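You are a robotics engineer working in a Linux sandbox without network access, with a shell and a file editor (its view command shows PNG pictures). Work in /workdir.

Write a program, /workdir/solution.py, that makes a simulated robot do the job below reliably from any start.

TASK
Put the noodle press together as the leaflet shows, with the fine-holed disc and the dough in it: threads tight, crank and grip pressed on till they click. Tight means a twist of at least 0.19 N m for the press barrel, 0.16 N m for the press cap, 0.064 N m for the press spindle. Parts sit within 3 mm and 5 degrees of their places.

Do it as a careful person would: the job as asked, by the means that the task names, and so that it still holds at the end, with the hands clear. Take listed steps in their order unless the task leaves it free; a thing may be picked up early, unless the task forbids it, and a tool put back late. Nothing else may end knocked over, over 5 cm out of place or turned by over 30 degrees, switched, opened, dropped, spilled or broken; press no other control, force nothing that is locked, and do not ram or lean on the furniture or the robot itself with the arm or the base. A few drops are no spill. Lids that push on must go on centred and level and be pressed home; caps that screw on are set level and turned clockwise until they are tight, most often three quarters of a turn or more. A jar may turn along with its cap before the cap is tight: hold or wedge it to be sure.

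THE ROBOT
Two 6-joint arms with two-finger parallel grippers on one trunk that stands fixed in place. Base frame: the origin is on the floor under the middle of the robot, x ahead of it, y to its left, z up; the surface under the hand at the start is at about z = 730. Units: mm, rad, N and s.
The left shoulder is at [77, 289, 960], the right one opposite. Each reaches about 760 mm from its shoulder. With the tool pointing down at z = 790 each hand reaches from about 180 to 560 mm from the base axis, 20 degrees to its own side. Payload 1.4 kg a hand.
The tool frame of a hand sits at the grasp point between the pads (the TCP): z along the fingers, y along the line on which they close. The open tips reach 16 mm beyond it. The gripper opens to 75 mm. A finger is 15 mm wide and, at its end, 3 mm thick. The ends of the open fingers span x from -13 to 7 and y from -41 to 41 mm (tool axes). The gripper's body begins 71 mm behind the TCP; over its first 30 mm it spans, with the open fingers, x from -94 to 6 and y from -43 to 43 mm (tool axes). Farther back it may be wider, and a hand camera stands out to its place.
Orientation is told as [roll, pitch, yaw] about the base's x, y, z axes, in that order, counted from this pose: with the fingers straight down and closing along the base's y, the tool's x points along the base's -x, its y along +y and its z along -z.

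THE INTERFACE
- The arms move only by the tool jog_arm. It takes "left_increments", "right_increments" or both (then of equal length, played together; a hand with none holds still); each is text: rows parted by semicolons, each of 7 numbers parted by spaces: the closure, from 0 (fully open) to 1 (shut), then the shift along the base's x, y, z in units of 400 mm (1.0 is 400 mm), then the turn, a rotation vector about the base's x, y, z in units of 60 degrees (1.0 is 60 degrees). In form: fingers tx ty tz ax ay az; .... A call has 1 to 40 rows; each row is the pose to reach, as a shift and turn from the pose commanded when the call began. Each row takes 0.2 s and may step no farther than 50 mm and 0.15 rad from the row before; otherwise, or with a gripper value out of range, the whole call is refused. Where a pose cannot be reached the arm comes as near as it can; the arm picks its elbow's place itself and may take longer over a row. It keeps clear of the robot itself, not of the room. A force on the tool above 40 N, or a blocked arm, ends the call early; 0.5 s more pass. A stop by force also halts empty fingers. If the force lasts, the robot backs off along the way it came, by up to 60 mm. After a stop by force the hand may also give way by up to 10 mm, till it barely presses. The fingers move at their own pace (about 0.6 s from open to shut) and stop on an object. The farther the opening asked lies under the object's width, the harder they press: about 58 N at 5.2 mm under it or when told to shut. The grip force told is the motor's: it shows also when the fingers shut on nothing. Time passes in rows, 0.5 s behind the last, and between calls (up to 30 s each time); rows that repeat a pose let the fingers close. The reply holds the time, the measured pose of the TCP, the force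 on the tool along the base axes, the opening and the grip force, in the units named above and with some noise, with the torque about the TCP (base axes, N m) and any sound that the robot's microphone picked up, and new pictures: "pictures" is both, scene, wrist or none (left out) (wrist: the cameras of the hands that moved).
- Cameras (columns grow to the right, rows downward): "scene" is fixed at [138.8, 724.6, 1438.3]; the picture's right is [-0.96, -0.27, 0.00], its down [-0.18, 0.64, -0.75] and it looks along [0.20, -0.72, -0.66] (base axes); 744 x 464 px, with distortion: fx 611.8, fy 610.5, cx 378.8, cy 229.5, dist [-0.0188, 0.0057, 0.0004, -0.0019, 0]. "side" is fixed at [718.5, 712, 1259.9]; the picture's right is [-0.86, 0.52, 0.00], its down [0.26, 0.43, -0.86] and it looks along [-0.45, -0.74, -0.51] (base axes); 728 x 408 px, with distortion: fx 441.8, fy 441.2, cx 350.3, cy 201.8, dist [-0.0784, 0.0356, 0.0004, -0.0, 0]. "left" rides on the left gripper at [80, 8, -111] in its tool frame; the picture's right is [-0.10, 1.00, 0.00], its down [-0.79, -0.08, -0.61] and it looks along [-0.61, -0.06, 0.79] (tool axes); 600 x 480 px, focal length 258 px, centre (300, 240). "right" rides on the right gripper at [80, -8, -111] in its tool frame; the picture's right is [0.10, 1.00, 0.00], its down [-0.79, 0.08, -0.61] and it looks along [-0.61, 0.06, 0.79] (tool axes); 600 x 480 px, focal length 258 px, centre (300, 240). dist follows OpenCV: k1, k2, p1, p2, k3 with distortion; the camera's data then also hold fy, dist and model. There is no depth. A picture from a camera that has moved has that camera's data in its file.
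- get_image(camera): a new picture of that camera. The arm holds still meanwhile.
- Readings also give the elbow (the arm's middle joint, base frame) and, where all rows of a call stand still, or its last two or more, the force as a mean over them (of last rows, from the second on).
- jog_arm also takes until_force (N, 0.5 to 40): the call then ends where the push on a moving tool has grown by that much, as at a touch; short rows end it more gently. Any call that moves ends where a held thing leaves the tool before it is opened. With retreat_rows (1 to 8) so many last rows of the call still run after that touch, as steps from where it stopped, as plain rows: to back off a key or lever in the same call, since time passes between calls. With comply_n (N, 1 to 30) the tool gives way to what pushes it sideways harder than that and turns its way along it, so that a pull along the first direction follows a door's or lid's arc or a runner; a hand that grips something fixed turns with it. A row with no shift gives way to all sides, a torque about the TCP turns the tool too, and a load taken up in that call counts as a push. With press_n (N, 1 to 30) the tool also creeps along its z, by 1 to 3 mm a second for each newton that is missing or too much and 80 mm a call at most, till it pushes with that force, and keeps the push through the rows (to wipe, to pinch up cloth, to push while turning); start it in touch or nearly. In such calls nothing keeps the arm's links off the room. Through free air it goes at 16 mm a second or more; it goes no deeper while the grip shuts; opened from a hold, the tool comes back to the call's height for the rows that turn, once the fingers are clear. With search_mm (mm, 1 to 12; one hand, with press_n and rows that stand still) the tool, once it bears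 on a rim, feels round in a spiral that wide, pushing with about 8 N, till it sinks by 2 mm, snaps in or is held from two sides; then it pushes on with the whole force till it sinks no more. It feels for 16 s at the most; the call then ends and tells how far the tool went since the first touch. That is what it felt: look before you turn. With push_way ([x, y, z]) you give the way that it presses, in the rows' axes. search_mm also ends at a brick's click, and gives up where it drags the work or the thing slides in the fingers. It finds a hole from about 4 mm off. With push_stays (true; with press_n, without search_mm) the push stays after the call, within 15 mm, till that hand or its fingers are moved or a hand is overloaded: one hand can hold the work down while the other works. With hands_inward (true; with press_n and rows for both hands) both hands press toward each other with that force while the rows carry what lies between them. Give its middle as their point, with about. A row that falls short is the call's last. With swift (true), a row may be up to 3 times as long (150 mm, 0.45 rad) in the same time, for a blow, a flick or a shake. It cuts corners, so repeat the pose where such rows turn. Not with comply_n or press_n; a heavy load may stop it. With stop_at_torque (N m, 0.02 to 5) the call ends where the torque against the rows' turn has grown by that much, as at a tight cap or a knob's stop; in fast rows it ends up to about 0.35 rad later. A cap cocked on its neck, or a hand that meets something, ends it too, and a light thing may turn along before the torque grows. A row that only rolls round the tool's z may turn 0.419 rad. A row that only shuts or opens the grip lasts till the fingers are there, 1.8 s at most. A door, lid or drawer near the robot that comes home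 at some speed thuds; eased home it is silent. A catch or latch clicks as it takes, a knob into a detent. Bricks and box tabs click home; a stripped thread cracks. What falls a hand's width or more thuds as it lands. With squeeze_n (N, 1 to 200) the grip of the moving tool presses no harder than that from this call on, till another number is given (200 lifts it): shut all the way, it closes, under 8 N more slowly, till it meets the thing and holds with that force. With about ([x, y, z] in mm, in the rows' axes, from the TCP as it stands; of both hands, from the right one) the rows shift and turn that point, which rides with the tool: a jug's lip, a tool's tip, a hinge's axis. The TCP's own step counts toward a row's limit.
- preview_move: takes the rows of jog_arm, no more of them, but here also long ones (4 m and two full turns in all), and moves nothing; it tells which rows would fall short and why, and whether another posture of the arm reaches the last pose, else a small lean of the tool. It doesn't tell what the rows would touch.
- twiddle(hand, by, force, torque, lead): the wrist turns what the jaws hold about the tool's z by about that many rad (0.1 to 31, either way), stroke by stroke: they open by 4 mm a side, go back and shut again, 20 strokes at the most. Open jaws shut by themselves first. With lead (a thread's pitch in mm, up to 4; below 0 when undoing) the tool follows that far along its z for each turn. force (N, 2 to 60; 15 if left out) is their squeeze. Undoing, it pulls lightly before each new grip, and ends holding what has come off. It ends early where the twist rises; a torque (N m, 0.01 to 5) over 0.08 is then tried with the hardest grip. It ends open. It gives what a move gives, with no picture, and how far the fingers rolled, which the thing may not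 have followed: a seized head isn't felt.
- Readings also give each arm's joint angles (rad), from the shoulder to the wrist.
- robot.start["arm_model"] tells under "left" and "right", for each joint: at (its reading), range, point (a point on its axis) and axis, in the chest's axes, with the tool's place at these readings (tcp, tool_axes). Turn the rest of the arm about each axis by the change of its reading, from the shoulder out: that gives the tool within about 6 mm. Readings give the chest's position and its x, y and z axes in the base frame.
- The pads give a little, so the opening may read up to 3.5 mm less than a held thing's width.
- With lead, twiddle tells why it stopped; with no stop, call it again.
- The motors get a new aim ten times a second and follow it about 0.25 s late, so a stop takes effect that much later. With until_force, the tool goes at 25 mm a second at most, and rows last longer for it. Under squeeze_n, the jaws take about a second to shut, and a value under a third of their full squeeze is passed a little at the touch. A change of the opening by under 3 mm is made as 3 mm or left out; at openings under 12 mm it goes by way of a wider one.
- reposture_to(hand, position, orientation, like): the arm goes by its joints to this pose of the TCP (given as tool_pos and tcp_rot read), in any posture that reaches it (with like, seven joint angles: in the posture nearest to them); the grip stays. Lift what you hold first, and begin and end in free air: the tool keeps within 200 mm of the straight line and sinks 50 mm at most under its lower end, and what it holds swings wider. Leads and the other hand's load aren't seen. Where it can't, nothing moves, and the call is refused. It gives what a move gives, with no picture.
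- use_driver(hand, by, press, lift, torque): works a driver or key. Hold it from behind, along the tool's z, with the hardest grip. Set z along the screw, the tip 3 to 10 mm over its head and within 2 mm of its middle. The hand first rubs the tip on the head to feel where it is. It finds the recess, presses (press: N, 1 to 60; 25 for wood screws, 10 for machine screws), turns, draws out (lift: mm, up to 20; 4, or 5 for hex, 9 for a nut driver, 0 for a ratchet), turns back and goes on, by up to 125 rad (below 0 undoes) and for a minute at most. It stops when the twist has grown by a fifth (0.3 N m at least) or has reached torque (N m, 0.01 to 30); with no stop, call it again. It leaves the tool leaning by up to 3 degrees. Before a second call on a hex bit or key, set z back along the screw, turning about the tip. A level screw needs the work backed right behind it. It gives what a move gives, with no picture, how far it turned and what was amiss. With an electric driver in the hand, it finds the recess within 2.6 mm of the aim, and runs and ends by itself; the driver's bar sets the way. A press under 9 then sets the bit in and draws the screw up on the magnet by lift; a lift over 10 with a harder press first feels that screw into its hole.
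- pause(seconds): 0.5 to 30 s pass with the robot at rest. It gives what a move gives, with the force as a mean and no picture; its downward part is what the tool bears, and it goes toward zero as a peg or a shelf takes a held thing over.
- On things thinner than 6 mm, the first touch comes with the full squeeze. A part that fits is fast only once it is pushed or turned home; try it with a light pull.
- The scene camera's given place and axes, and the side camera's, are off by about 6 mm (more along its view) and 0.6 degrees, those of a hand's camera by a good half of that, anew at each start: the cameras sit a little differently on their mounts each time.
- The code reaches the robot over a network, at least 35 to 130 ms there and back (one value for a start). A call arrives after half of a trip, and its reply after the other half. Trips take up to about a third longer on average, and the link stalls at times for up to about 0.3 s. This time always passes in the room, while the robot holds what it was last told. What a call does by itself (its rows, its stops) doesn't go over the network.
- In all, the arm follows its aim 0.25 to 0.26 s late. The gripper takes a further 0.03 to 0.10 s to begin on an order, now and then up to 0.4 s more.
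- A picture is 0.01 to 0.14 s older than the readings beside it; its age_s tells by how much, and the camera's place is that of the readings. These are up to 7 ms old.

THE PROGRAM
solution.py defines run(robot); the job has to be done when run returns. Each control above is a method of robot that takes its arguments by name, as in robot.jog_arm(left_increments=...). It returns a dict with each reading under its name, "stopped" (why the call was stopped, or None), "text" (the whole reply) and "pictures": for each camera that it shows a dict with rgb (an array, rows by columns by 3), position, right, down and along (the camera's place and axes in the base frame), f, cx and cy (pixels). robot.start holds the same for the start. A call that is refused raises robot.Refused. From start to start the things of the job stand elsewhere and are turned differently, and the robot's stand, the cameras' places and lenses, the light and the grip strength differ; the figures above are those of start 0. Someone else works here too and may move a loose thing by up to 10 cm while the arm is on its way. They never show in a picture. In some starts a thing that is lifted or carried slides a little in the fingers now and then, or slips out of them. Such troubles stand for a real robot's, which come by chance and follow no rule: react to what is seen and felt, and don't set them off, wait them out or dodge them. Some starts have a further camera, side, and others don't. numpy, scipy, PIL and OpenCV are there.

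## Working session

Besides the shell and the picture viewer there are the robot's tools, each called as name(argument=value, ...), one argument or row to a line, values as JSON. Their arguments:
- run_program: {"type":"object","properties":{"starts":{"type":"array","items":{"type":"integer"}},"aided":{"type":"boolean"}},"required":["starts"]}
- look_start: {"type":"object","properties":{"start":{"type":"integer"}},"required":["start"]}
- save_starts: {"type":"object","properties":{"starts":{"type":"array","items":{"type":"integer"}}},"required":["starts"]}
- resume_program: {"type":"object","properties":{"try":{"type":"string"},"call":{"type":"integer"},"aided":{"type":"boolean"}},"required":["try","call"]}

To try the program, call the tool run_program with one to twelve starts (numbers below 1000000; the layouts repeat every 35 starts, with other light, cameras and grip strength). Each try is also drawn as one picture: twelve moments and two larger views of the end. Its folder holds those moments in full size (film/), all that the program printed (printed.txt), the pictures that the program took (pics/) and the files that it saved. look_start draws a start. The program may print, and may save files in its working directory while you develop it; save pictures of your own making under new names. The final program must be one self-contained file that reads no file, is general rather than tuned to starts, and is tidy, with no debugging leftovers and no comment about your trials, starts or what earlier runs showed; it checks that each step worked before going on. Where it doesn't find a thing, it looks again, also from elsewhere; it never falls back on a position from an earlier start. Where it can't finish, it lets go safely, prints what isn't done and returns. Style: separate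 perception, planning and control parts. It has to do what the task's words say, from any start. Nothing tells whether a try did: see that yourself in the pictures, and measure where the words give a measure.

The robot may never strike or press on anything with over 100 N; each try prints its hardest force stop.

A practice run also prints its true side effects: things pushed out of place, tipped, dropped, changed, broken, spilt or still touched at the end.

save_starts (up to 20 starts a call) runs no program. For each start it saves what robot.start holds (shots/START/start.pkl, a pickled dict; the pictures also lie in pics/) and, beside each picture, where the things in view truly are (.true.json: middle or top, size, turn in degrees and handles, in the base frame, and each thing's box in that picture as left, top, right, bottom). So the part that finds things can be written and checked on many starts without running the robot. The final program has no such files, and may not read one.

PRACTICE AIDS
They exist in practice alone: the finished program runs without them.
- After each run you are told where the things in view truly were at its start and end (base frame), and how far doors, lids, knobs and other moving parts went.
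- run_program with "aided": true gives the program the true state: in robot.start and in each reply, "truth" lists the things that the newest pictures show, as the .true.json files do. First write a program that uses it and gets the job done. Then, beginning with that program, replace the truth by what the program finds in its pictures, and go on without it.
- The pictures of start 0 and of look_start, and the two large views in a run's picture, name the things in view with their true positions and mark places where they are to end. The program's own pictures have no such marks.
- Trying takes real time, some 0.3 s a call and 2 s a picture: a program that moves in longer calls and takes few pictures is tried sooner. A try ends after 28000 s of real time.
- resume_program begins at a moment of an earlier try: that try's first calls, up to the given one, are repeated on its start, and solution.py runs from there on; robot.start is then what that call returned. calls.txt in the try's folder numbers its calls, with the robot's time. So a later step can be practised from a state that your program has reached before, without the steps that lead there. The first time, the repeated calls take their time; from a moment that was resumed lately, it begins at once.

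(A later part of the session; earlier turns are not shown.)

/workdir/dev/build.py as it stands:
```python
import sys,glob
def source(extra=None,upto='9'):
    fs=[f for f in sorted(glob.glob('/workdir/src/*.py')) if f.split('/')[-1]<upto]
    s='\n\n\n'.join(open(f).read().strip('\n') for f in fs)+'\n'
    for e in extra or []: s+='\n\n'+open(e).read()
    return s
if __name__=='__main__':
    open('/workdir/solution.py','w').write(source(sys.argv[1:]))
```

```bash
cd /workdir; head -40 runs/049_start23/log.txt | cut -c1-220; cat src/46_steps.py | sed -n 1,400p | grep -n "def clearing_order" -A14; grep -n "def sites" -A32 src/46_steps.py
```

```text
43 stock missing [] {'spare disc 1': ([329, 268, 746], 1.59), 'spare disc 2': ([327, 97, 749], 1.59), 'disc': ([328, 181, 746], 1.6), 'grip': ([295, -222, 752], 1.63), 'cap': ([494, -176, 756], 1.62), 'spindle': ([503, -
43 as before dough dough [637, 85, 760] y172 t74 [728, 792] tilted True
45    fit dough [ 1.8  1.8 -2.4] [-0.1  2.6 -0.5] m 0.79
45    fit dough [-0.4  1.6  0.8] [-0.1  1.1 -0.4] m 0.82
45    fit dough [16.3  2.5 -2.5] [-0.1  1.4 -0.7] m 0.53
52    fit dough [ 3.3 -0.  -4. ] [-0.  -0.6  0. ] m 0.52
52    fit dough [ 2.6 -0.  -2.4] [ 0.  -1.9  0.2] m 0.54
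52    fit dough [ 3.1 -0.  -3.6] [-0.2 -1.   0.1] m 0.54
52 picked left pos [617.9  82.5 777.7] F [-1.4  1.2 -2.7] T [ 0.01 -0.07  0.03] w 32.8 gf 6.2 [] dough [629, 88, 776] y179 t76 [746, 806]
52 as dough free left -60 48 9 swing 0.02 open 32.8
53   push -0 right pos [ 233.8 -399.7  990.5] F [0.1 0.7 0.7] T [-0.01  0.04  0.01] w 75.1 gf 0.1 ['heard: thud']
54   push -0 left pos [618.3  81.9 777.8] F [ 3.1 -0.7 -2. ] T [0.01 0.01 0.03] w 32.8 gf 6.8 []
57    fit dough [-1.1  0.   2. ] [ 0.2 -1.3  0.1] m 0.67
57    fit dough [-1.1  0.   2.1] [ 0.2 -1.3  0.1] m 0.67
57    fit dough [-1.1 -0.   2. ] [ 0.4 -1.3 -0. ] m 0.67
60 set down [419. 302. 742.]
61 as done dough 32s belief [418.53 302.4  783.  ] [0. 0. 1.] dough [420, 301, 783] y107 t180 [742, 824]
61 as before dough dough [420, 301, 783] y107 t180 [742, 824] tilted False
63    fit dough [ 2.6 -4.3 -2.6] [-0.1 -0.3 -2.4] m 0.90
71    fit dough [ 0.6 -0.1 -0.9] [ 0.1 -1.  -0.3] m 0.75
71    fit dough [ 0.6 -0.1 -0.9] [ 0.1 -1.  -0.3] m 0.75
71 picked left pos [419.8 298.8 842.3] F [-1.2  0.7 -2.8] T [ 0.08 -0.08  0.02] w 32.8 gf 5.9 [] dough [422, 301, 813] y107 t180 [772, 855]
71 as dough aside left 0 70 6 swing 0.05 open 32.8
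74    fit dough [-0.3 -0.1  0.3] [-0.1  0.2 -0.4] m 0.77
74    fit dough [-0.3 -0.1  0.3] [-0.1  0.2 -0.4] m 0.77
77 set down [453. 232. 742.]
78 as done dough 18s belief [452.5  231.89 783.  ] [0. 0. 1.] dough [452, 236, 783] y94 t180 [742, 824]
78 as before barrel barrel [94, -197, 70] y172 t90 [36, 105] tilted True
80    fit barrel [1.9 9.5 0.2] [ 1.2  0.2 -2.5] m 0.27
80    fit barrel [ 1.3 10.1  0.2] [ 1.4  0.2 -2.5] m 0.28
80    fit barrel [2.4 9.  0.1] [ 0.7  0.1 -2.5] m 0.27
80    fit barrel [-28.4  -6.2   0.4] [ 1.7  0.1 -1.6] m 0.37
80    fit barrel [-28.5  -8.9   0.1] [ 0.5 -0.1 -1.7] m 0.32
80    fit barrel [-28.4  -6.7   0.2] [ 0.3  0.1 -1.6] m 0.34
80 as FAIL barrel nd, name, part, transfer.hold, transfer.grasp)
    ~~~~~~~~~^^^^^^^^^^^^^^^^^^^^^^^^^^^^^^^^^^^^^^^^^^^^^^^^^
  File "solution.py", line 2480, in grip
    self.approach(hand, name, part, hold, grasp)
    ~~~~~~~~~~~~~^^^^^^^^^^^^^^^^^^^^^^^^^^^^^^^
  File "solution.py", line 2468, in approach
163:    def clearing_order(self, names):
164-        """The parts to move out of the way, in their order; first a barrel that could roll off the board or against a hand."""
165-        room, others = self.room, [name for name in names if name != "barrel"]
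166-        barrel, near = room.things["barrel"], [room.things[name] for name in others + ["disc"] if name in room.things]
167-        rolled = shifted(barrel.pose, np.outer([-30, 30], np.cross(barrel.pose[:3, 2], Z)))
168-        may_fall = (room.floor(place(rolled, barrel.shape.middle[None])) < BOARD_TOP).any()
169-        may_meet = any(room.from_thing(thing, place(rolled, barrel.shape.corners), 0.0).min() < 15 for thing in near)
170-        return ["barrel"] + others if may_fall or may_meet or "barrel" in names else others
171-
172-    def stands_aside(self, name, site):
173-        """Stands for a part that keep it well away from a site."""
174-        self.room.things["work space"] = Thing(ROOMY_WORK_SPACE, site)
175-        try:
176-            return [stand for lean in PARTS[name].leans for stand in self.grasps.relays(name, lean)]
177-        finally:
180:    def sites(self, steps):
181-        """Poses of the ring for these steps, the best first, each with the loose parts that have to make room for it."""
182-        room, things = self.room, self.room.things
183-        bases = {side: room.chains[side].base for side in SIDES}
184-        options, present = [], things["ring"].pose
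185-        for site in [present] + [upright(spot, yaw) for spot, _ in self.grasps.spots(15) for yaw in np.radians(np.arange(50, 126, 12))]:
186-            reach, span = (np.linalg.norm(site[:2, 3] - bases[side][:2]) for side in (TURNER, HOLDER))
187-            if 215 < reach < 365 and span < 690:
188-                inside = self.intruders(site)
189-                merit = (20 * (site is present) - max(reach - 290, 250 - reach, 0) / 4 - max(span - 560, 0) / 8
190-                         - 8 * abs(heading(site[:3, 0]) - 1.4))
191-                options.append((merit - self.CLEARING * len(inside), site, [name for name in inside if name in LOOSE]))
192-        chosen = []
193-        for option in sorted(options, key=lambda option: -option[0]):
194-            if len(chosen) < 16 and all(np.hypot(*np.multiply(gap(option[1], other[1]), (1, 70))) > 35 for other in chosen):
195-                chosen.append(option)
196-        try:
197-            worths = []
198-            for merit, site, in_the_way in chosen:
199-                room.things = {name: thing for name, thing in things.items() if name not in in_the_way}
200-                worths.append(merit + self._worth(site, steps, in_the_way))
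201-        finally:
202-            room.things = things
203-        return [chosen[k][1:] for k in np.argsort(worths)[::-1]]
204-
205-    def _worth(self, site, steps, in_the_way):
206-        """How well, with the ring at a site, the hands can hold it, turn the threads and take up the parts.
207-
208-        Loose parts that the press would hem in are added to in_the_way.
209-        """
210-        room, places = self.room, {}
211-        worth = -200.0 * (room.footing(Thing(SHAPES["ring"], site), ("ring",)) < 14)
212-        for step in STEPS:
```

View /workdir/runs/049_start23/film.png

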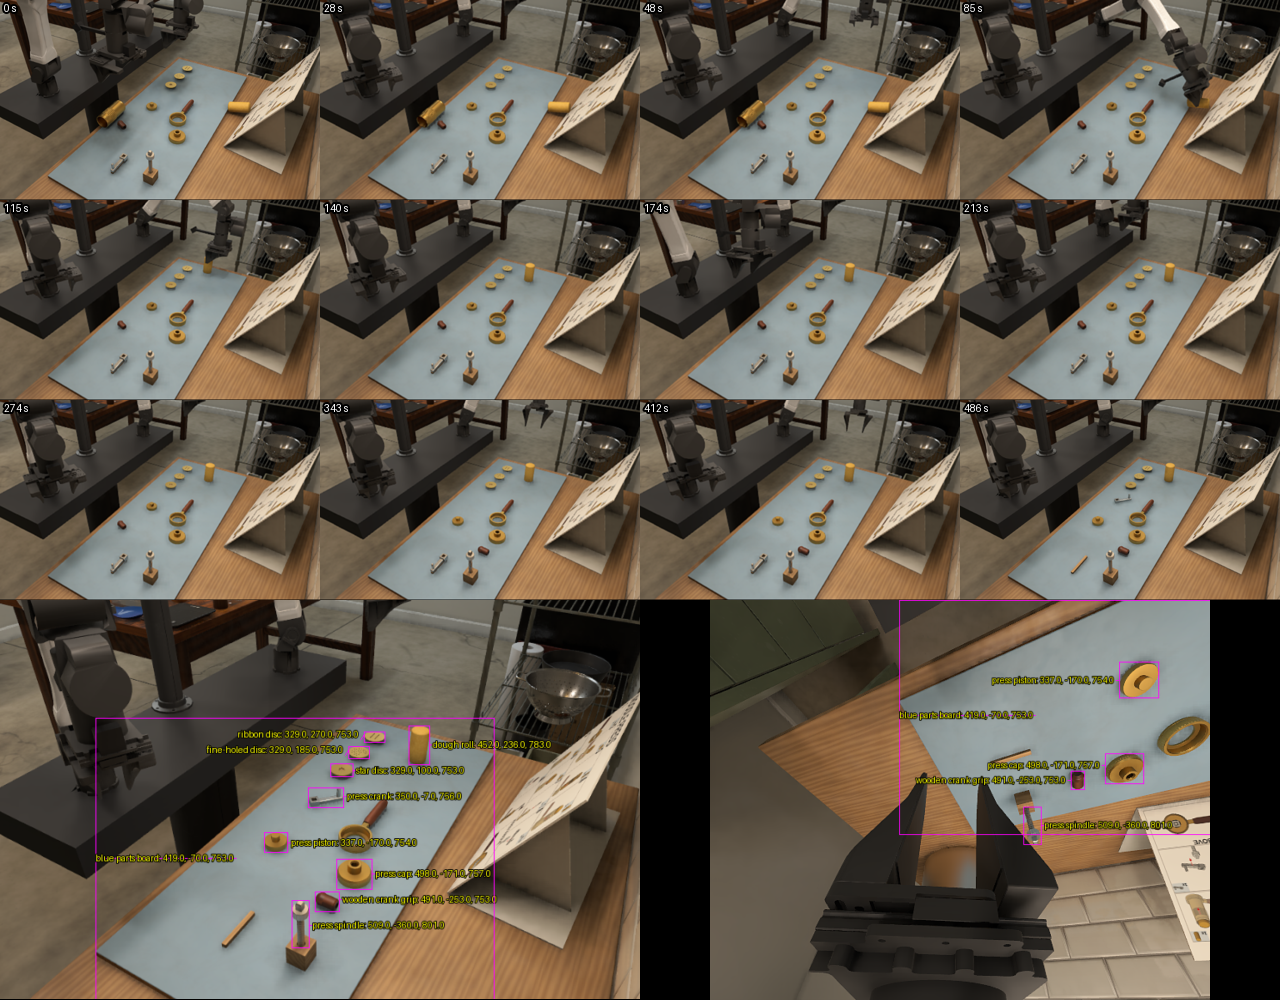

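```bash
cd /workdir && grep -A12 "as FAIL piston" runs/049_start32/log.txt | cut -c1-200; grep -A8 "as FAIL grip" runs/049_start27/log.txt | cut -c1-200; grep -A9 "as FAIL piston" runs/049_start23/log.txt | cut -c1-200;  sed -n '/as dough free/,/as done dough/p' runs/049_start31/log.txt | cut -c1-200 | head -20
```

```text
146 as FAIL piston Traceback (most recent call last):
  File "solution.py", line 3327, in _aside_test
    else: M.put_aside(h); M.park(*SIDES)
          ~~~~~~~~~~~^^^
  File "solution.py", line 2568, in put_aside
    raise NoWay("there is no spot to set the %s down on" % cargo.name)
<run_path>.NoWay: there is no spot to set the piston down on

147   push -0 right pos [ 240.  -399.2  986.9] F [-0.2  1.  -0.1] T [0.   0.02 0.  ] w 37.1 gf 0.1 []
148   push -0 left pos [555.4  50.4 781.8] F [ 3.1 -0.9 -1.5] T [0.   0.05 0.  ] w 14.8 gf 28.8 []
151    fit piston [-0.5  0.1  2. ] [-0.2 -0.5  0.3] m 0.65
151    fit piston [-1.9 -0.2  5.2] [ 0.  -1.3  0. ] m 0.64
151    fit piston [-1.2 -0.   3.5] [-0.1 -0.9  0.2] m 0.64
98 as FAIL grip ^^^^^
  File "solution.py", line 2475, in approach
    self.move(hand, withdrawn(tool, 22), 15)
    ~~~~~~~~~^^^^^^^^^^^^^^^^^^^^^^^^^^^^^^^
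  File "solution.py", line 2412, in move
    self.check(hand)
    ~~~~~~~~~~^^^^^^
  File "solution.py", line 2404, in check
    raise Trouble("the %s hand was stopped (%s)" % (hand.side, stopped))
183 as FAIL piston nd, name, part, transfer.hold, transfer.grasp)
    ~~~~~~~~~^^^^^^^^^^^^^^^^^^^^^^^^^^^^^^^^^^^^^^^^^^^^^^^^^
  File "solution.py", line 2480, in grip
    self.approach(hand, name, part, hold, grasp)
    ~~~~~~~~~~~~~^^^^^^^^^^^^^^^^^^^^^^^^^^^^^^^
  File "solution.py", line 2468, in approach
    raise Trouble("the %s is not where it was" % name)
<run_path>.Trouble: the piston is not where it was

184   push -0 left pos [240.3 399.5 987.1] F [-0.3  0.2  0.5] T [-0.03  0.04  0.03] w 74.8 gf 0.0 []
53 as dough free right -50 60 5 swing 0.08 open 33.0
54   push -0 left pos [241.3 401.4 992. ] F [-1.9 -0.3 -1.2] T [ 0.02  0.01 -0.02] w 75.0 gf 0.1 []
55   push -0 right pos [581.1 -23.8 800.3] F [-0.1  0.2 -0.8] T [0.01 0.03 0.03] w 33.0 gf 6.1 []
56 PRINT While freeing the hands: there is no free way for the right hand.
57   push -0 left pos [241.7 401.3 991.8] F [-0.6 -0.2 -1.1] T [-0.01  0.01  0.03] w 75.0 gf 0.1 []
58   push -0 right pos [583.1 -25.2 814.8] F [ 6.5  5.3 -2.1] T [-0.03  0.06 -0.04] w 33.0 gf 5.4 []
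61    fit dough [-0.2  0.5  1.2] [-0.6  1.5 -0.8] m 0.66
61    fit dough [-0.1  0.5  1. ] [-0.5  1.5 -0.8] m 0.65
61    fit dough [-0.4  0.5  1.4] [-0.9  1.4 -0.7] m 0.67
64 set down [ 307. -342.  742.]
65 as done dough 35s belief [ 306.9 -342.   783. ] [0. 0. 1.] dough [313, -338, 783] y-116 t180 [742, 824]
```

```bash
cd /workdir && python3 dev/build.py && python3 -m py_compile solution.py && grep -c "truth" solution.py; rm -rf src_050; cp -r src src_050; cp solution.py dev/sol_050.py
```

```text
0
```

run_program(
  starts=[400553,769436,215819,949957,777319,799832,648745,48455,763497,697198],
)

```text
start 400553: the program ran to its end; ended at 1183 s after 630 calls; force stops 0; side effects: none; picture: runs/050_start400553/film.png
truly, at the start (base frame, mm): fine-holed disc middle [379.0, 235.0, 753.0], turned -90.0 degrees; dough roll middle [640.0, -82.0, 783.0], turned -168.0 degrees; press piston middle [642.0, 216.0, 754.0], turned -4.0 degrees; press barrel middle [475.0, -399.0, 767.0], turned 101.0 degrees; press cap middle [381.0, -127.0, 757.0], turned 164.0 degrees; press spindle middle [559.0, -310.0, 801.0], turned -90.0 degrees; press crank middle [449.0, -315.0, 764.0], turned -90.0 degrees; wooden crank grip middle [306.0, -170.0, 753.0], turned 102.0 degrees; star disc middle [379.0, 150.0, 753.0], turned -90.0 degrees; ribbon disc middle [379.0, 320.0, 753.0], turned -90.0 degrees; press ring middle [509.0, 10.0, 751.0], turned -90.0 degrees; blue parts board middle [469.0, -20.0, 753.0], turned -90.0 degrees
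truly, at the end (base frame, mm): fine-holed disc middle [335.0, -52.0, 747.0], turned -76.0 degrees; dough roll middle [336.0, -52.0, 789.0], turned -151.0 degrees; press piston middle [335.0, -51.0, 842.0], turned -60.0 degrees; press barrel middle [335.0, -51.0, 804.0], turned 57.0 degrees; press cap middle [335.0, -51.0, 864.0], turned 35.0 degrees; press spindle middle [335.0, -51.0, 916.0], turned -46.0 degrees; press crank middle [317.0, -68.0, 978.0], turned -136.0 degrees; wooden crank grip middle [297.0, -87.0, 990.0], turned -148.0 degrees; ribbon disc middle [379.0, 320.0, 753.0], turned -90.0 degrees; star disc middle [379.0, 150.0, 753.0], turned -90.0 degrees
The noodle press is put together.

start 769436: the program ran to its end; ended at 1242 s after 628 calls; force stops 0; side effects: none; picture: runs/050_start769436/film.png
truly, at the start (base frame, mm): fine-holed disc middle [329.0, 135.0, 753.0], turned -90.0 degrees; dough roll middle [639.0, -14.0, 753.0], turned -112.0 degrees; press piston middle [364.0, -105.0, 754.0], turned 104.0 degrees; press barrel middle [592.0, -420.0, 767.0], turned 166.0 degrees; press cap middle [461.0, -306.0, 757.0], turned -143.0 degrees; press spindle middle [509.0, -410.0, 801.0], turned -90.0 degrees; press crank middle [399.0, -415.0, 764.0], turned -90.0 degrees; wooden crank grip middle [523.0, -447.0, 753.0], turned 175.0 degrees; star disc middle [329.0, 50.0, 753.0], turned -90.0 degrees; ribbon disc middle [329.0, 220.0, 753.0], turned -90.0 degrees; press ring middle [459.0, -90.0, 751.0], turned -90.0 degrees; blue parts board middle [419.0, -120.0, 753.0], turned -90.0 degrees
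truly, at the end (base frame, mm): fine-holed disc middle [299.0, -198.0, 747.0], turned 114.0 degrees; dough roll middle [300.0, -199.0, 789.0], turned 158.0 degrees; press piston middle [300.0, -198.0, 842.0], turned 107.0 degrees; press barrel middle [300.0, -199.0, 804.0], turned 56.0 degrees; press cap middle [300.0, -199.0, 864.0], turned 66.0 degrees; press spindle middle [300.0, -199.0, 916.0], turned -34.0 degrees; press crank middle [285.0, -219.0, 978.0], turned -126.0 degrees; wooden crank grip middle [269.0, -241.0, 990.0], turned -151.0 degrees; ribbon disc middle [329.0, 220.0, 753.0], turned -90.0 degrees; press ring middle [303.0, -149.0, 751.0], turned -93.0 degrees; blue parts board middle [419.0, -120.0, 753.0], turned -90.0 degrees; star disc middle [329.0, 50.0, 753.0], turned -90.0 degrees
The noodle press is put together.

start 215819: the program ran to its end; ended at 1359 s after 713 calls; force stops 0; side effects: none; picture: runs/050_start215819/film.png
truly, at the start (base frame, mm): fine-holed disc middle [329.0, 135.0, 753.0], turned -90.0 degrees; dough roll middle [475.0, 155.0, 783.0], turned 60.0 degrees; press piston middle [263.0, 56.0, 754.0], turned 82.0 degrees; press barrel middle [593.0, -222.0, 767.0], turned -138.0 degrees; press cap middle [263.0, -291.0, 757.0], turned 59.0 degrees; press spindle middle [509.0, -410.0, 801.0], turned -90.0 degrees; press crank middle [399.0, -415.0, 764.0], turned -90.0 degrees; wooden crank grip middle [549.0, -145.0, 753.0], turned -63.0 degrees; star disc middle [329.0, 50.0, 753.0], turned -90.0 degrees; ribbon disc middle [329.0, 220.0, 753.0], turned -90.0 degrees; press ring middle [459.0, -90.0, 751.0], turned -90.0 degrees; blue parts board middle [419.0, -120.0, 753.0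], turned -90.0 degrees
truly, at the end (base frame, mm): fine-holed disc middle [297.0, -177.0, 747.0], turned -45.0 degrees; dough roll middle [299.0, -175.0, 789.0], turned 40.0 degrees; press piston middle [299.0, -176.0, 842.0], turned 40.0 degrees; press barrel middle [298.0, -176.0, 804.0], turned 40.0 degrees; press cap middle [298.0, -176.0, 864.0], turned -87.0 degrees; press spindle middle [298.0, -176.0, 916.0], turned -49.0 degrees; press crank middle [279.0, -194.0, 978.0], turned -137.0 degrees; wooden crank grip middle [260.0, -212.0, 990.0], turned 24.0 degrees; ribbon disc middle [329.0, 220.0, 753.0], turned -90.0 degrees; press ring middle [313.0, -129.0, 751.0], turned -107.0 degrees; blue parts board middle [419.0, -120.0, 753.0], turned -90.0 degrees; star disc middle [329.0, 50.0, 753.0], turned -90.0 degrees
Trouble with the cap: the right hand was stopped (the cap slipped out).
The noodle press is put together.

start 949957: the program ran to its end; ended at 1203 s after 608 calls; force stops 0; side effects: none; picture: runs/050_start949957/film.png
truly, at the start (base frame, mm): fine-holed disc middle [379.0, 235.0, 753.0], turned -90.0 degrees; dough roll middle [620.0, 172.0, 783.0], turned 95.0 degrees; press piston middle [308.0, 95.0, 754.0], turned 73.0 degrees; press barrel middle [597.0, 87.0, 767.0], turned 128.0 degrees; press cap middle [556.0, -175.0, 757.0], turned -125.0 degrees; press spindle middle [559.0, -310.0, 801.0], turned -90.0 degrees; press crank middle [449.0, -315.0, 764.0], turned -90.0 degrees; wooden crank grip middle [452.0, -198.0, 753.0], turned -33.0 degrees; star disc middle [379.0, 150.0, 753.0], turned -90.0 degrees; blue parts board middle [469.0, -20.0, 753.0], turned -90.0 degrees; press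 ring middle [509.0, 10.0, 751.0], turned -90.0 degrees; ribbon disc middle [379.0, 320.0, 753.0], turned -90.0 degrees; dish brush middle [-100.0, -698.0, 930.0], turned 180.0 degrees
truly, at the end (base frame, mm): fine-holed disc middle [333.0, -192.0, 747.0], turned -115.0 degrees; dough roll middle [334.0, -191.0, 789.0], turned 47.0 degrees; press piston middle [334.0, -191.0, 842.0], turned -23.0 degrees; press barrel middle [334.0, -192.0, 804.0], turned 136.0 degrees; press cap middle [334.0, -192.0, 864.0], turned 74.0 degrees; press spindle middle [334.0, -192.0, 916.0], turned -65.0 degrees; press crank middle [311.0, -203.0, 978.0], turned -153.0 degrees; wooden crank grip middle [288.0, -216.0, 990.0], turned -147.0 degrees; ribbon disc middle [379.0, 320.0, 753.0], turned -90.0 degrees; press ring middle [350.0, -144.0, 751.0], turned -109.0 degrees; star disc middle [379.0, 150.0, 753.0], turned -90.0 degrees
The noodle press is put together.

start 777319: the program ran to its end; ended at 1158 s after 654 calls; force stops 0; side effects: none; picture: runs/050_start777319/film.png
truly, at the start (base frame, mm): fine-holed disc middle [329.0, 185.0, 753.0], turned -90.0 degrees; dough roll middle [419.0, 231.0, 783.0], turned -126.0 degrees; press piston middle [592.0, 169.0, 754.0], turned -70.0 degrees; press barrel middle [264.0, -178.0, 767.0], turned 66.0 degrees; press cap middle [273.0, -16.0, 757.0], turned -48.0 degrees; press spindle middle [509.0, -360.0, 801.0], turned -90.0 degrees; press crank middle [399.0, -365.0, 764.0], turned -90.0 degrees; wooden crank grip middle [354.0, -446.0, 753.0], turned -133.0 degrees; ribbon disc middle [329.0, 270.0, 753.0], turned -90.0 degrees; blue parts board middle [419.0, -70.0, 753.0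], turned -90.0 degrees; press ring middle [459.0, -40.0, 751.0], turned -90.0 degrees; star disc middle [329.0, 100.0, 753.0], turned -90.0 degrees
truly, at the end (base frame, mm): fine-holed disc middle [357.0, -187.0, 747.0], turned -132.0 degrees; dough roll middle [357.0, -188.0, 789.0], turned -161.0 degrees; press piston middle [358.0, -187.0, 842.0], turned -120.0 degrees; press barrel middle [357.0, -187.0, 804.0], turned 127.0 degrees; press cap middle [357.0, -187.0, 864.0], turned 102.0 degrees; press spindle middle [357.0, -187.0, 916.0], turned -45.0 degrees; press crank middle [340.0, -206.0, 978.0], turned -133.0 degrees; wooden crank grip middle [322.0, -225.0, 990.0], turned -147.0 degrees; ribbon disc middle [329.0, 270.0, 753.0], turned -90.0 degrees; press ring middle [371.0, -139.0, 751.0], turned -106.0 degrees; star disc middle [329.0, 100.0, 753.0], turned -90.0 degrees; blue parts board middle [419.0, -70.0, 753.0], turned -90.0 degrees
The noodle press is put together.

start 799832: the program ran to its end; ended at 1262 s after 671 calls; force stops 0; side effects: none; picture: runs/050_start799832/film.png
truly, at the start (base frame, mm): fine-holed disc middle [379.0, 185.0, 753.0], turned -90.0 degrees; dough roll middle [425.0, -84.0, 783.0], turned -127.0 degrees; press piston middle [496.0, 119.0, 754.0], turned -76.0 degrees; press barrel middle [615.0, -269.0, 767.0], turned 145.0 degrees; press cap middle [341.0, -11.0, 757.0], turned 82.0 degrees; press spindle middle [559.0, -360.0, 801.0], turned -90.0 degrees; press crank middle [449.0, -365.0, 764.0], turned -90.0 degrees; wooden crank grip middle [506.0, -305.0, 753.0], turned -99.0 degrees; star disc middle [379.0, 100.0, 753.0], turned -90.0 degrees; ribbon disc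 middle [379.0, 270.0, 753.0], turned -90.0 degrees; blue parts board middle [469.0, -70.0, 753.0], turned -90.0 degrees; press ring middle [509.0, -40.0, 751.0], turned -90.0 degrees
truly, at the end (base frame, mm): fine-holed disc middle [351.0, -231.0, 747.0], turned -128.0 degrees; dough roll middle [348.0, -232.0, 789.0], turned -138.0 degrees; press piston middle [350.0, -231.0, 842.0], turned -120.0 degrees; press barrel middle [350.0, -231.0, 804.0], turned 47.0 degrees; press cap middle [350.0, -231.0, 864.0], turned -124.0 degrees; press spindle middle [350.0, -231.0, 916.0], turned -61.0 degrees; press crank middle [328.0, -244.0, 978.0], turned -150.0 degrees; wooden crank grip middle [305.0, -257.0, 990.0], turned -145.0 degrees; ribbon disc middle [379.0, 270.0, 753.0], turned -90.0 degrees; press ring middle [364.0, -183.0, 751.0], turned -106.0 degrees; star disc middle [379.0, 100.0, 753.0], turned -90.0 degrees
The noodle press is put together.

start 648745: the program ran to its end; ended at 1178 s after 601 calls; force stops 0; side effects: none; picture: runs/050_start648745/film.png
truly, at the start (base frame, mm): fine-holed disc middle [429.0, 285.0, 753.0], turned -90.0 degrees; dough roll middle [638.0, -18.0, 783.0], turned 142.0 degrees; press piston middle [356.0, 96.0, 754.0], turned 178.0 degrees; press barrel middle [467.0, 114.0, 767.0], turned 87.0 degrees; press cap middle [361.0, -34.0, 757.0], turned -130.0 degrees; press spindle middle [609.0, -260.0, 801.0], turned -90.0 degrees; press crank middle [499.0, -265.0, 764.0], turned -90.0 degrees; wooden crank grip middle [593.0, -360.0, 753.0], turned 34.0 degrees; star disc middle [429.0, 200.0, 753.0], turned -90.0 degrees; ribbon disc middle [429.0, 370.0, 753.0], turned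 -90.0 degrees; blue parts board middle [519.0, 30.0, 753.0], turned -90.0 degrees; press ring middle [559.0, 60.0, 751.0], turned -90.0 degrees
truly, at the end (base frame, mm): fine-holed disc middle [380.0, -253.0, 747.0], turned -140.0 degrees; dough roll middle [380.0, -251.0, 789.0], turned 139.0 degrees; press piston middle [381.0, -252.0, 842.0], turned -128.0 degrees; press barrel middle [380.0, -252.0, 804.0], turned 17.0 degrees; press cap middle [380.0, -252.0, 864.0], turned 27.0 degrees; press spindle middle [380.0, -252.0, 916.0], turned -76.0 degrees; press crank middle [356.0, -258.0, 978.0], turned -167.0 degrees; wooden crank grip middle [330.0, -264.0, 990.0], turned -114.0 degrees; ribbon disc middle [429.0, 370.0, 753.0], turned -90.0 degrees; press ring middle [395.0, -204.0, 751.0], turned -107.0 degrees; star disc middle [429.0, 200.0, 753.0], turned -90.0 degrees; dish brush middle [-50.0, -648.0, 930.0], turned 180.0 degrees
The noodle press is put together.

start 48455: the program ran to its end; ended at 1438 s after 757 calls; force stops 0; side effects: none; picture: runs/050_start48455/film.png
truly, at the start (base frame, mm): fine-holed disc middle [329.0, 135.0, 753.0], turned -90.0 degrees; dough roll middle [532.0, -13.0, 783.0], turned 140.0 degrees; press piston middle [464.0, 267.0, 754.0], turned -90.0 degrees; press barrel middle [374.0, -500.0, 767.0], turned 136.0 degrees; press cap middle [302.0, -70.0, 757.0], turned 145.0 degrees; press spindle middle [509.0, -410.0, 801.0], turned -90.0 degrees; press crank middle [399.0, -415.0, 764.0], turned -90.0 degrees; wooden crank grip middle [270.0, 10.0, 753.0], turned -51.0 degrees; star disc middle [329.0, 50.0, 753.0], turned -90.0 degrees; blue parts board middle [419.0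, -120.0, 753.0], turned -90.0 degrees; press ring middle [459.0, -90.0, 751.0], turned -90.0 degrees; ribbon disc middle [329.0, 220.0, 753.0], turned -90.0 degrees
truly, at the end (base frame, mm): fine-holed disc middle [342.0, -238.0, 747.0], turned -135.0 degrees; dough roll middle [343.0, -240.0, 789.0], turned 123.0 degrees; press piston middle [344.0, -238.0, 842.0], turned -151.0 degrees; press barrel middle [343.0, -238.0, 804.0], turned 107.0 degrees; press cap middle [343.0, -238.0, 864.0], turned -55.0 degrees; press spindle middle [343.0, -238.0, 916.0], turned -64.0 degrees; press crank middle [320.0, -248.0, 978.0], turned -157.0 degrees; wooden crank grip middle [295.0, -259.0, 990.0], turned -171.0 degrees; ribbon disc middle [329.0, 220.0, 753.0], turned -90.0 degrees; press ring middle [358.0, -191.0, 751.0], turned -107.0 degrees; blue parts board middle [419.0, -120.0, 753.0], turned -90.0 degrees; star disc middle [329.0, 50.0, 753.0], turned -90.0 degrees
Trouble with the disc: the right hand was stopped (the ring slipped out).
Trouble with the disc: the right hand was stopped (the ring slipped out).
The noodle press is put together.

start 763497: the program ran to its end; ended at 1205 s after 645 calls; force stops 0; side effects: none; picture: runs/050_start763497/film.png
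truly, at the start (base frame, mm): fine-holed disc middle [379.0, 185.0, 753.0], turned -90.0 degrees; dough roll middle [614.0, 143.0, 783.0], turned -81.0 degrees; press piston middle [484.0, 119.0, 754.0], turned -19.0 degrees; press barrel middle [608.0, -181.0, 767.0], turned -168.0 degrees; press cap middle [382.0, -74.0, 757.0], turned -48.0 degrees; press spindle middle [559.0, -360.0, 801.0], turned -90.0 degrees; press crank middle [449.0, -365.0, 764.0], turned -90.0 degrees; wooden crank grip middle [504.0, -437.0, 753.0], turned 147.0 degrees; star disc middle [379.0, 100.0, 753.0], turned -90.0 degrees; blue parts board middle [469.0, -70.0, 753.0], turned -90.0 degrees; ribbon disc middle [379.0, 270.0, 753.0], turned -90.0 degrees; press ring middle [509.0, -40.0, 751.0], turned -90.0 degrees
truly, at the end (base frame, mm): fine-holed disc middle [338.0, -250.0, 747.0], turned -102.0 degrees; dough roll middle [339.0, -249.0, 789.0], turned -137.0 degrees; press piston middle [338.0, -250.0, 842.0], turned -20.0 degrees; press barrel middle [337.0, -250.0, 804.0], turned 137.0 degrees; press cap middle [337.0, -250.0, 864.0], turned 122.0 degrees; press spindle middle [337.0, -250.0, 916.0], turned -94.0 degrees; press crank middle [363.0, -251.0, 978.0], turned -3.0 degrees; wooden crank grip middle [389.0, -253.0, 990.0], turned -166.0 degrees; ribbon disc middle [379.0, 269.0, 753.0], turned -90.0 degrees; press ring middle [328.0, -201.0, 751.0], turned -79.0 degrees; star disc middle [379.0, 99.0, 753.0], turned -90.0 degrees
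The noodle press is put together.

start 697198: the program ran to its end; ended at 1326 s after 706 calls; force stops 0; side effects: none; picture: runs/050_start697198/film.png
truly, at the start (base frame, mm): fine-holed disc middle [279.0, 135.0, 753.0], turned -90.0 degrees; dough roll middle [529.0, 73.0, 783.0], turned 119.0 degrees; press piston middle [472.0, 252.0, 754.0], turned -11.0 degrees; press barrel middle [497.0, -316.0, 767.0], turned 65.0 degrees; press cap middle [302.0, -81.0, 757.0], turned -143.0 degrees; press spindle middle [459.0, -410.0, 801.0], turned -90.0 degrees; press crank middle [349.0, -415.0, 764.0], turned -90.0 degrees; wooden crank grip middle [470.0, -153.0, 753.0], turned -155.0 degrees; star disc middle [279.0, 50.0, 753.0], turned -90.0 degrees; blue parts board middle [369.0, -120.0, 753.0], turned -90.0 degrees; press ring middle [409.0, -90.0, 751.0], turned -90.0 degrees; ribbon disc middle [279.0, 220.0, 753.0], turned -90.0 degrees; noodle press leaflet middle [708.0, 95.0, 863.0], turned -88.0 degrees
truly, at the end (base frame, mm): fine-holed disc middle [338.0, -237.0, 747.0], turned -58.0 degrees; dough roll middle [340.0, -237.0, 789.0], turned 90.0 degrees; press piston middle [340.0, -237.0, 842.0], turned -67.0 degrees; press barrel middle [339.0, -237.0, 804.0], turned 24.0 degrees; press cap middle [339.0, -237.0, 864.0], turned -1.0 degrees; press spindle middle [339.0, -237.0, 916.0], turned -64.0 degrees; press crank middle [317.0, -248.0, 978.0], turned -153.0 degrees; wooden crank grip middle [293.0, -260.0, 990.0], turned -156.0 degrees; ribbon disc middle [279.0, 220.0, 753.0], turned -90.0 degrees; press ring middle [356.0, -190.0, 751.0], turned -110.0 degrees; blue parts board middle [369.0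, -120.0, 753.0], turned -90.0 degrees; star disc middle [279.0, 50.0, 753.0], turned -90.0 degrees
Trouble with the dough: the dough does not sit in its place.
Trouble with the cap: the right hand was stopped (the cap slipped out).
The noodle press is put together.
```

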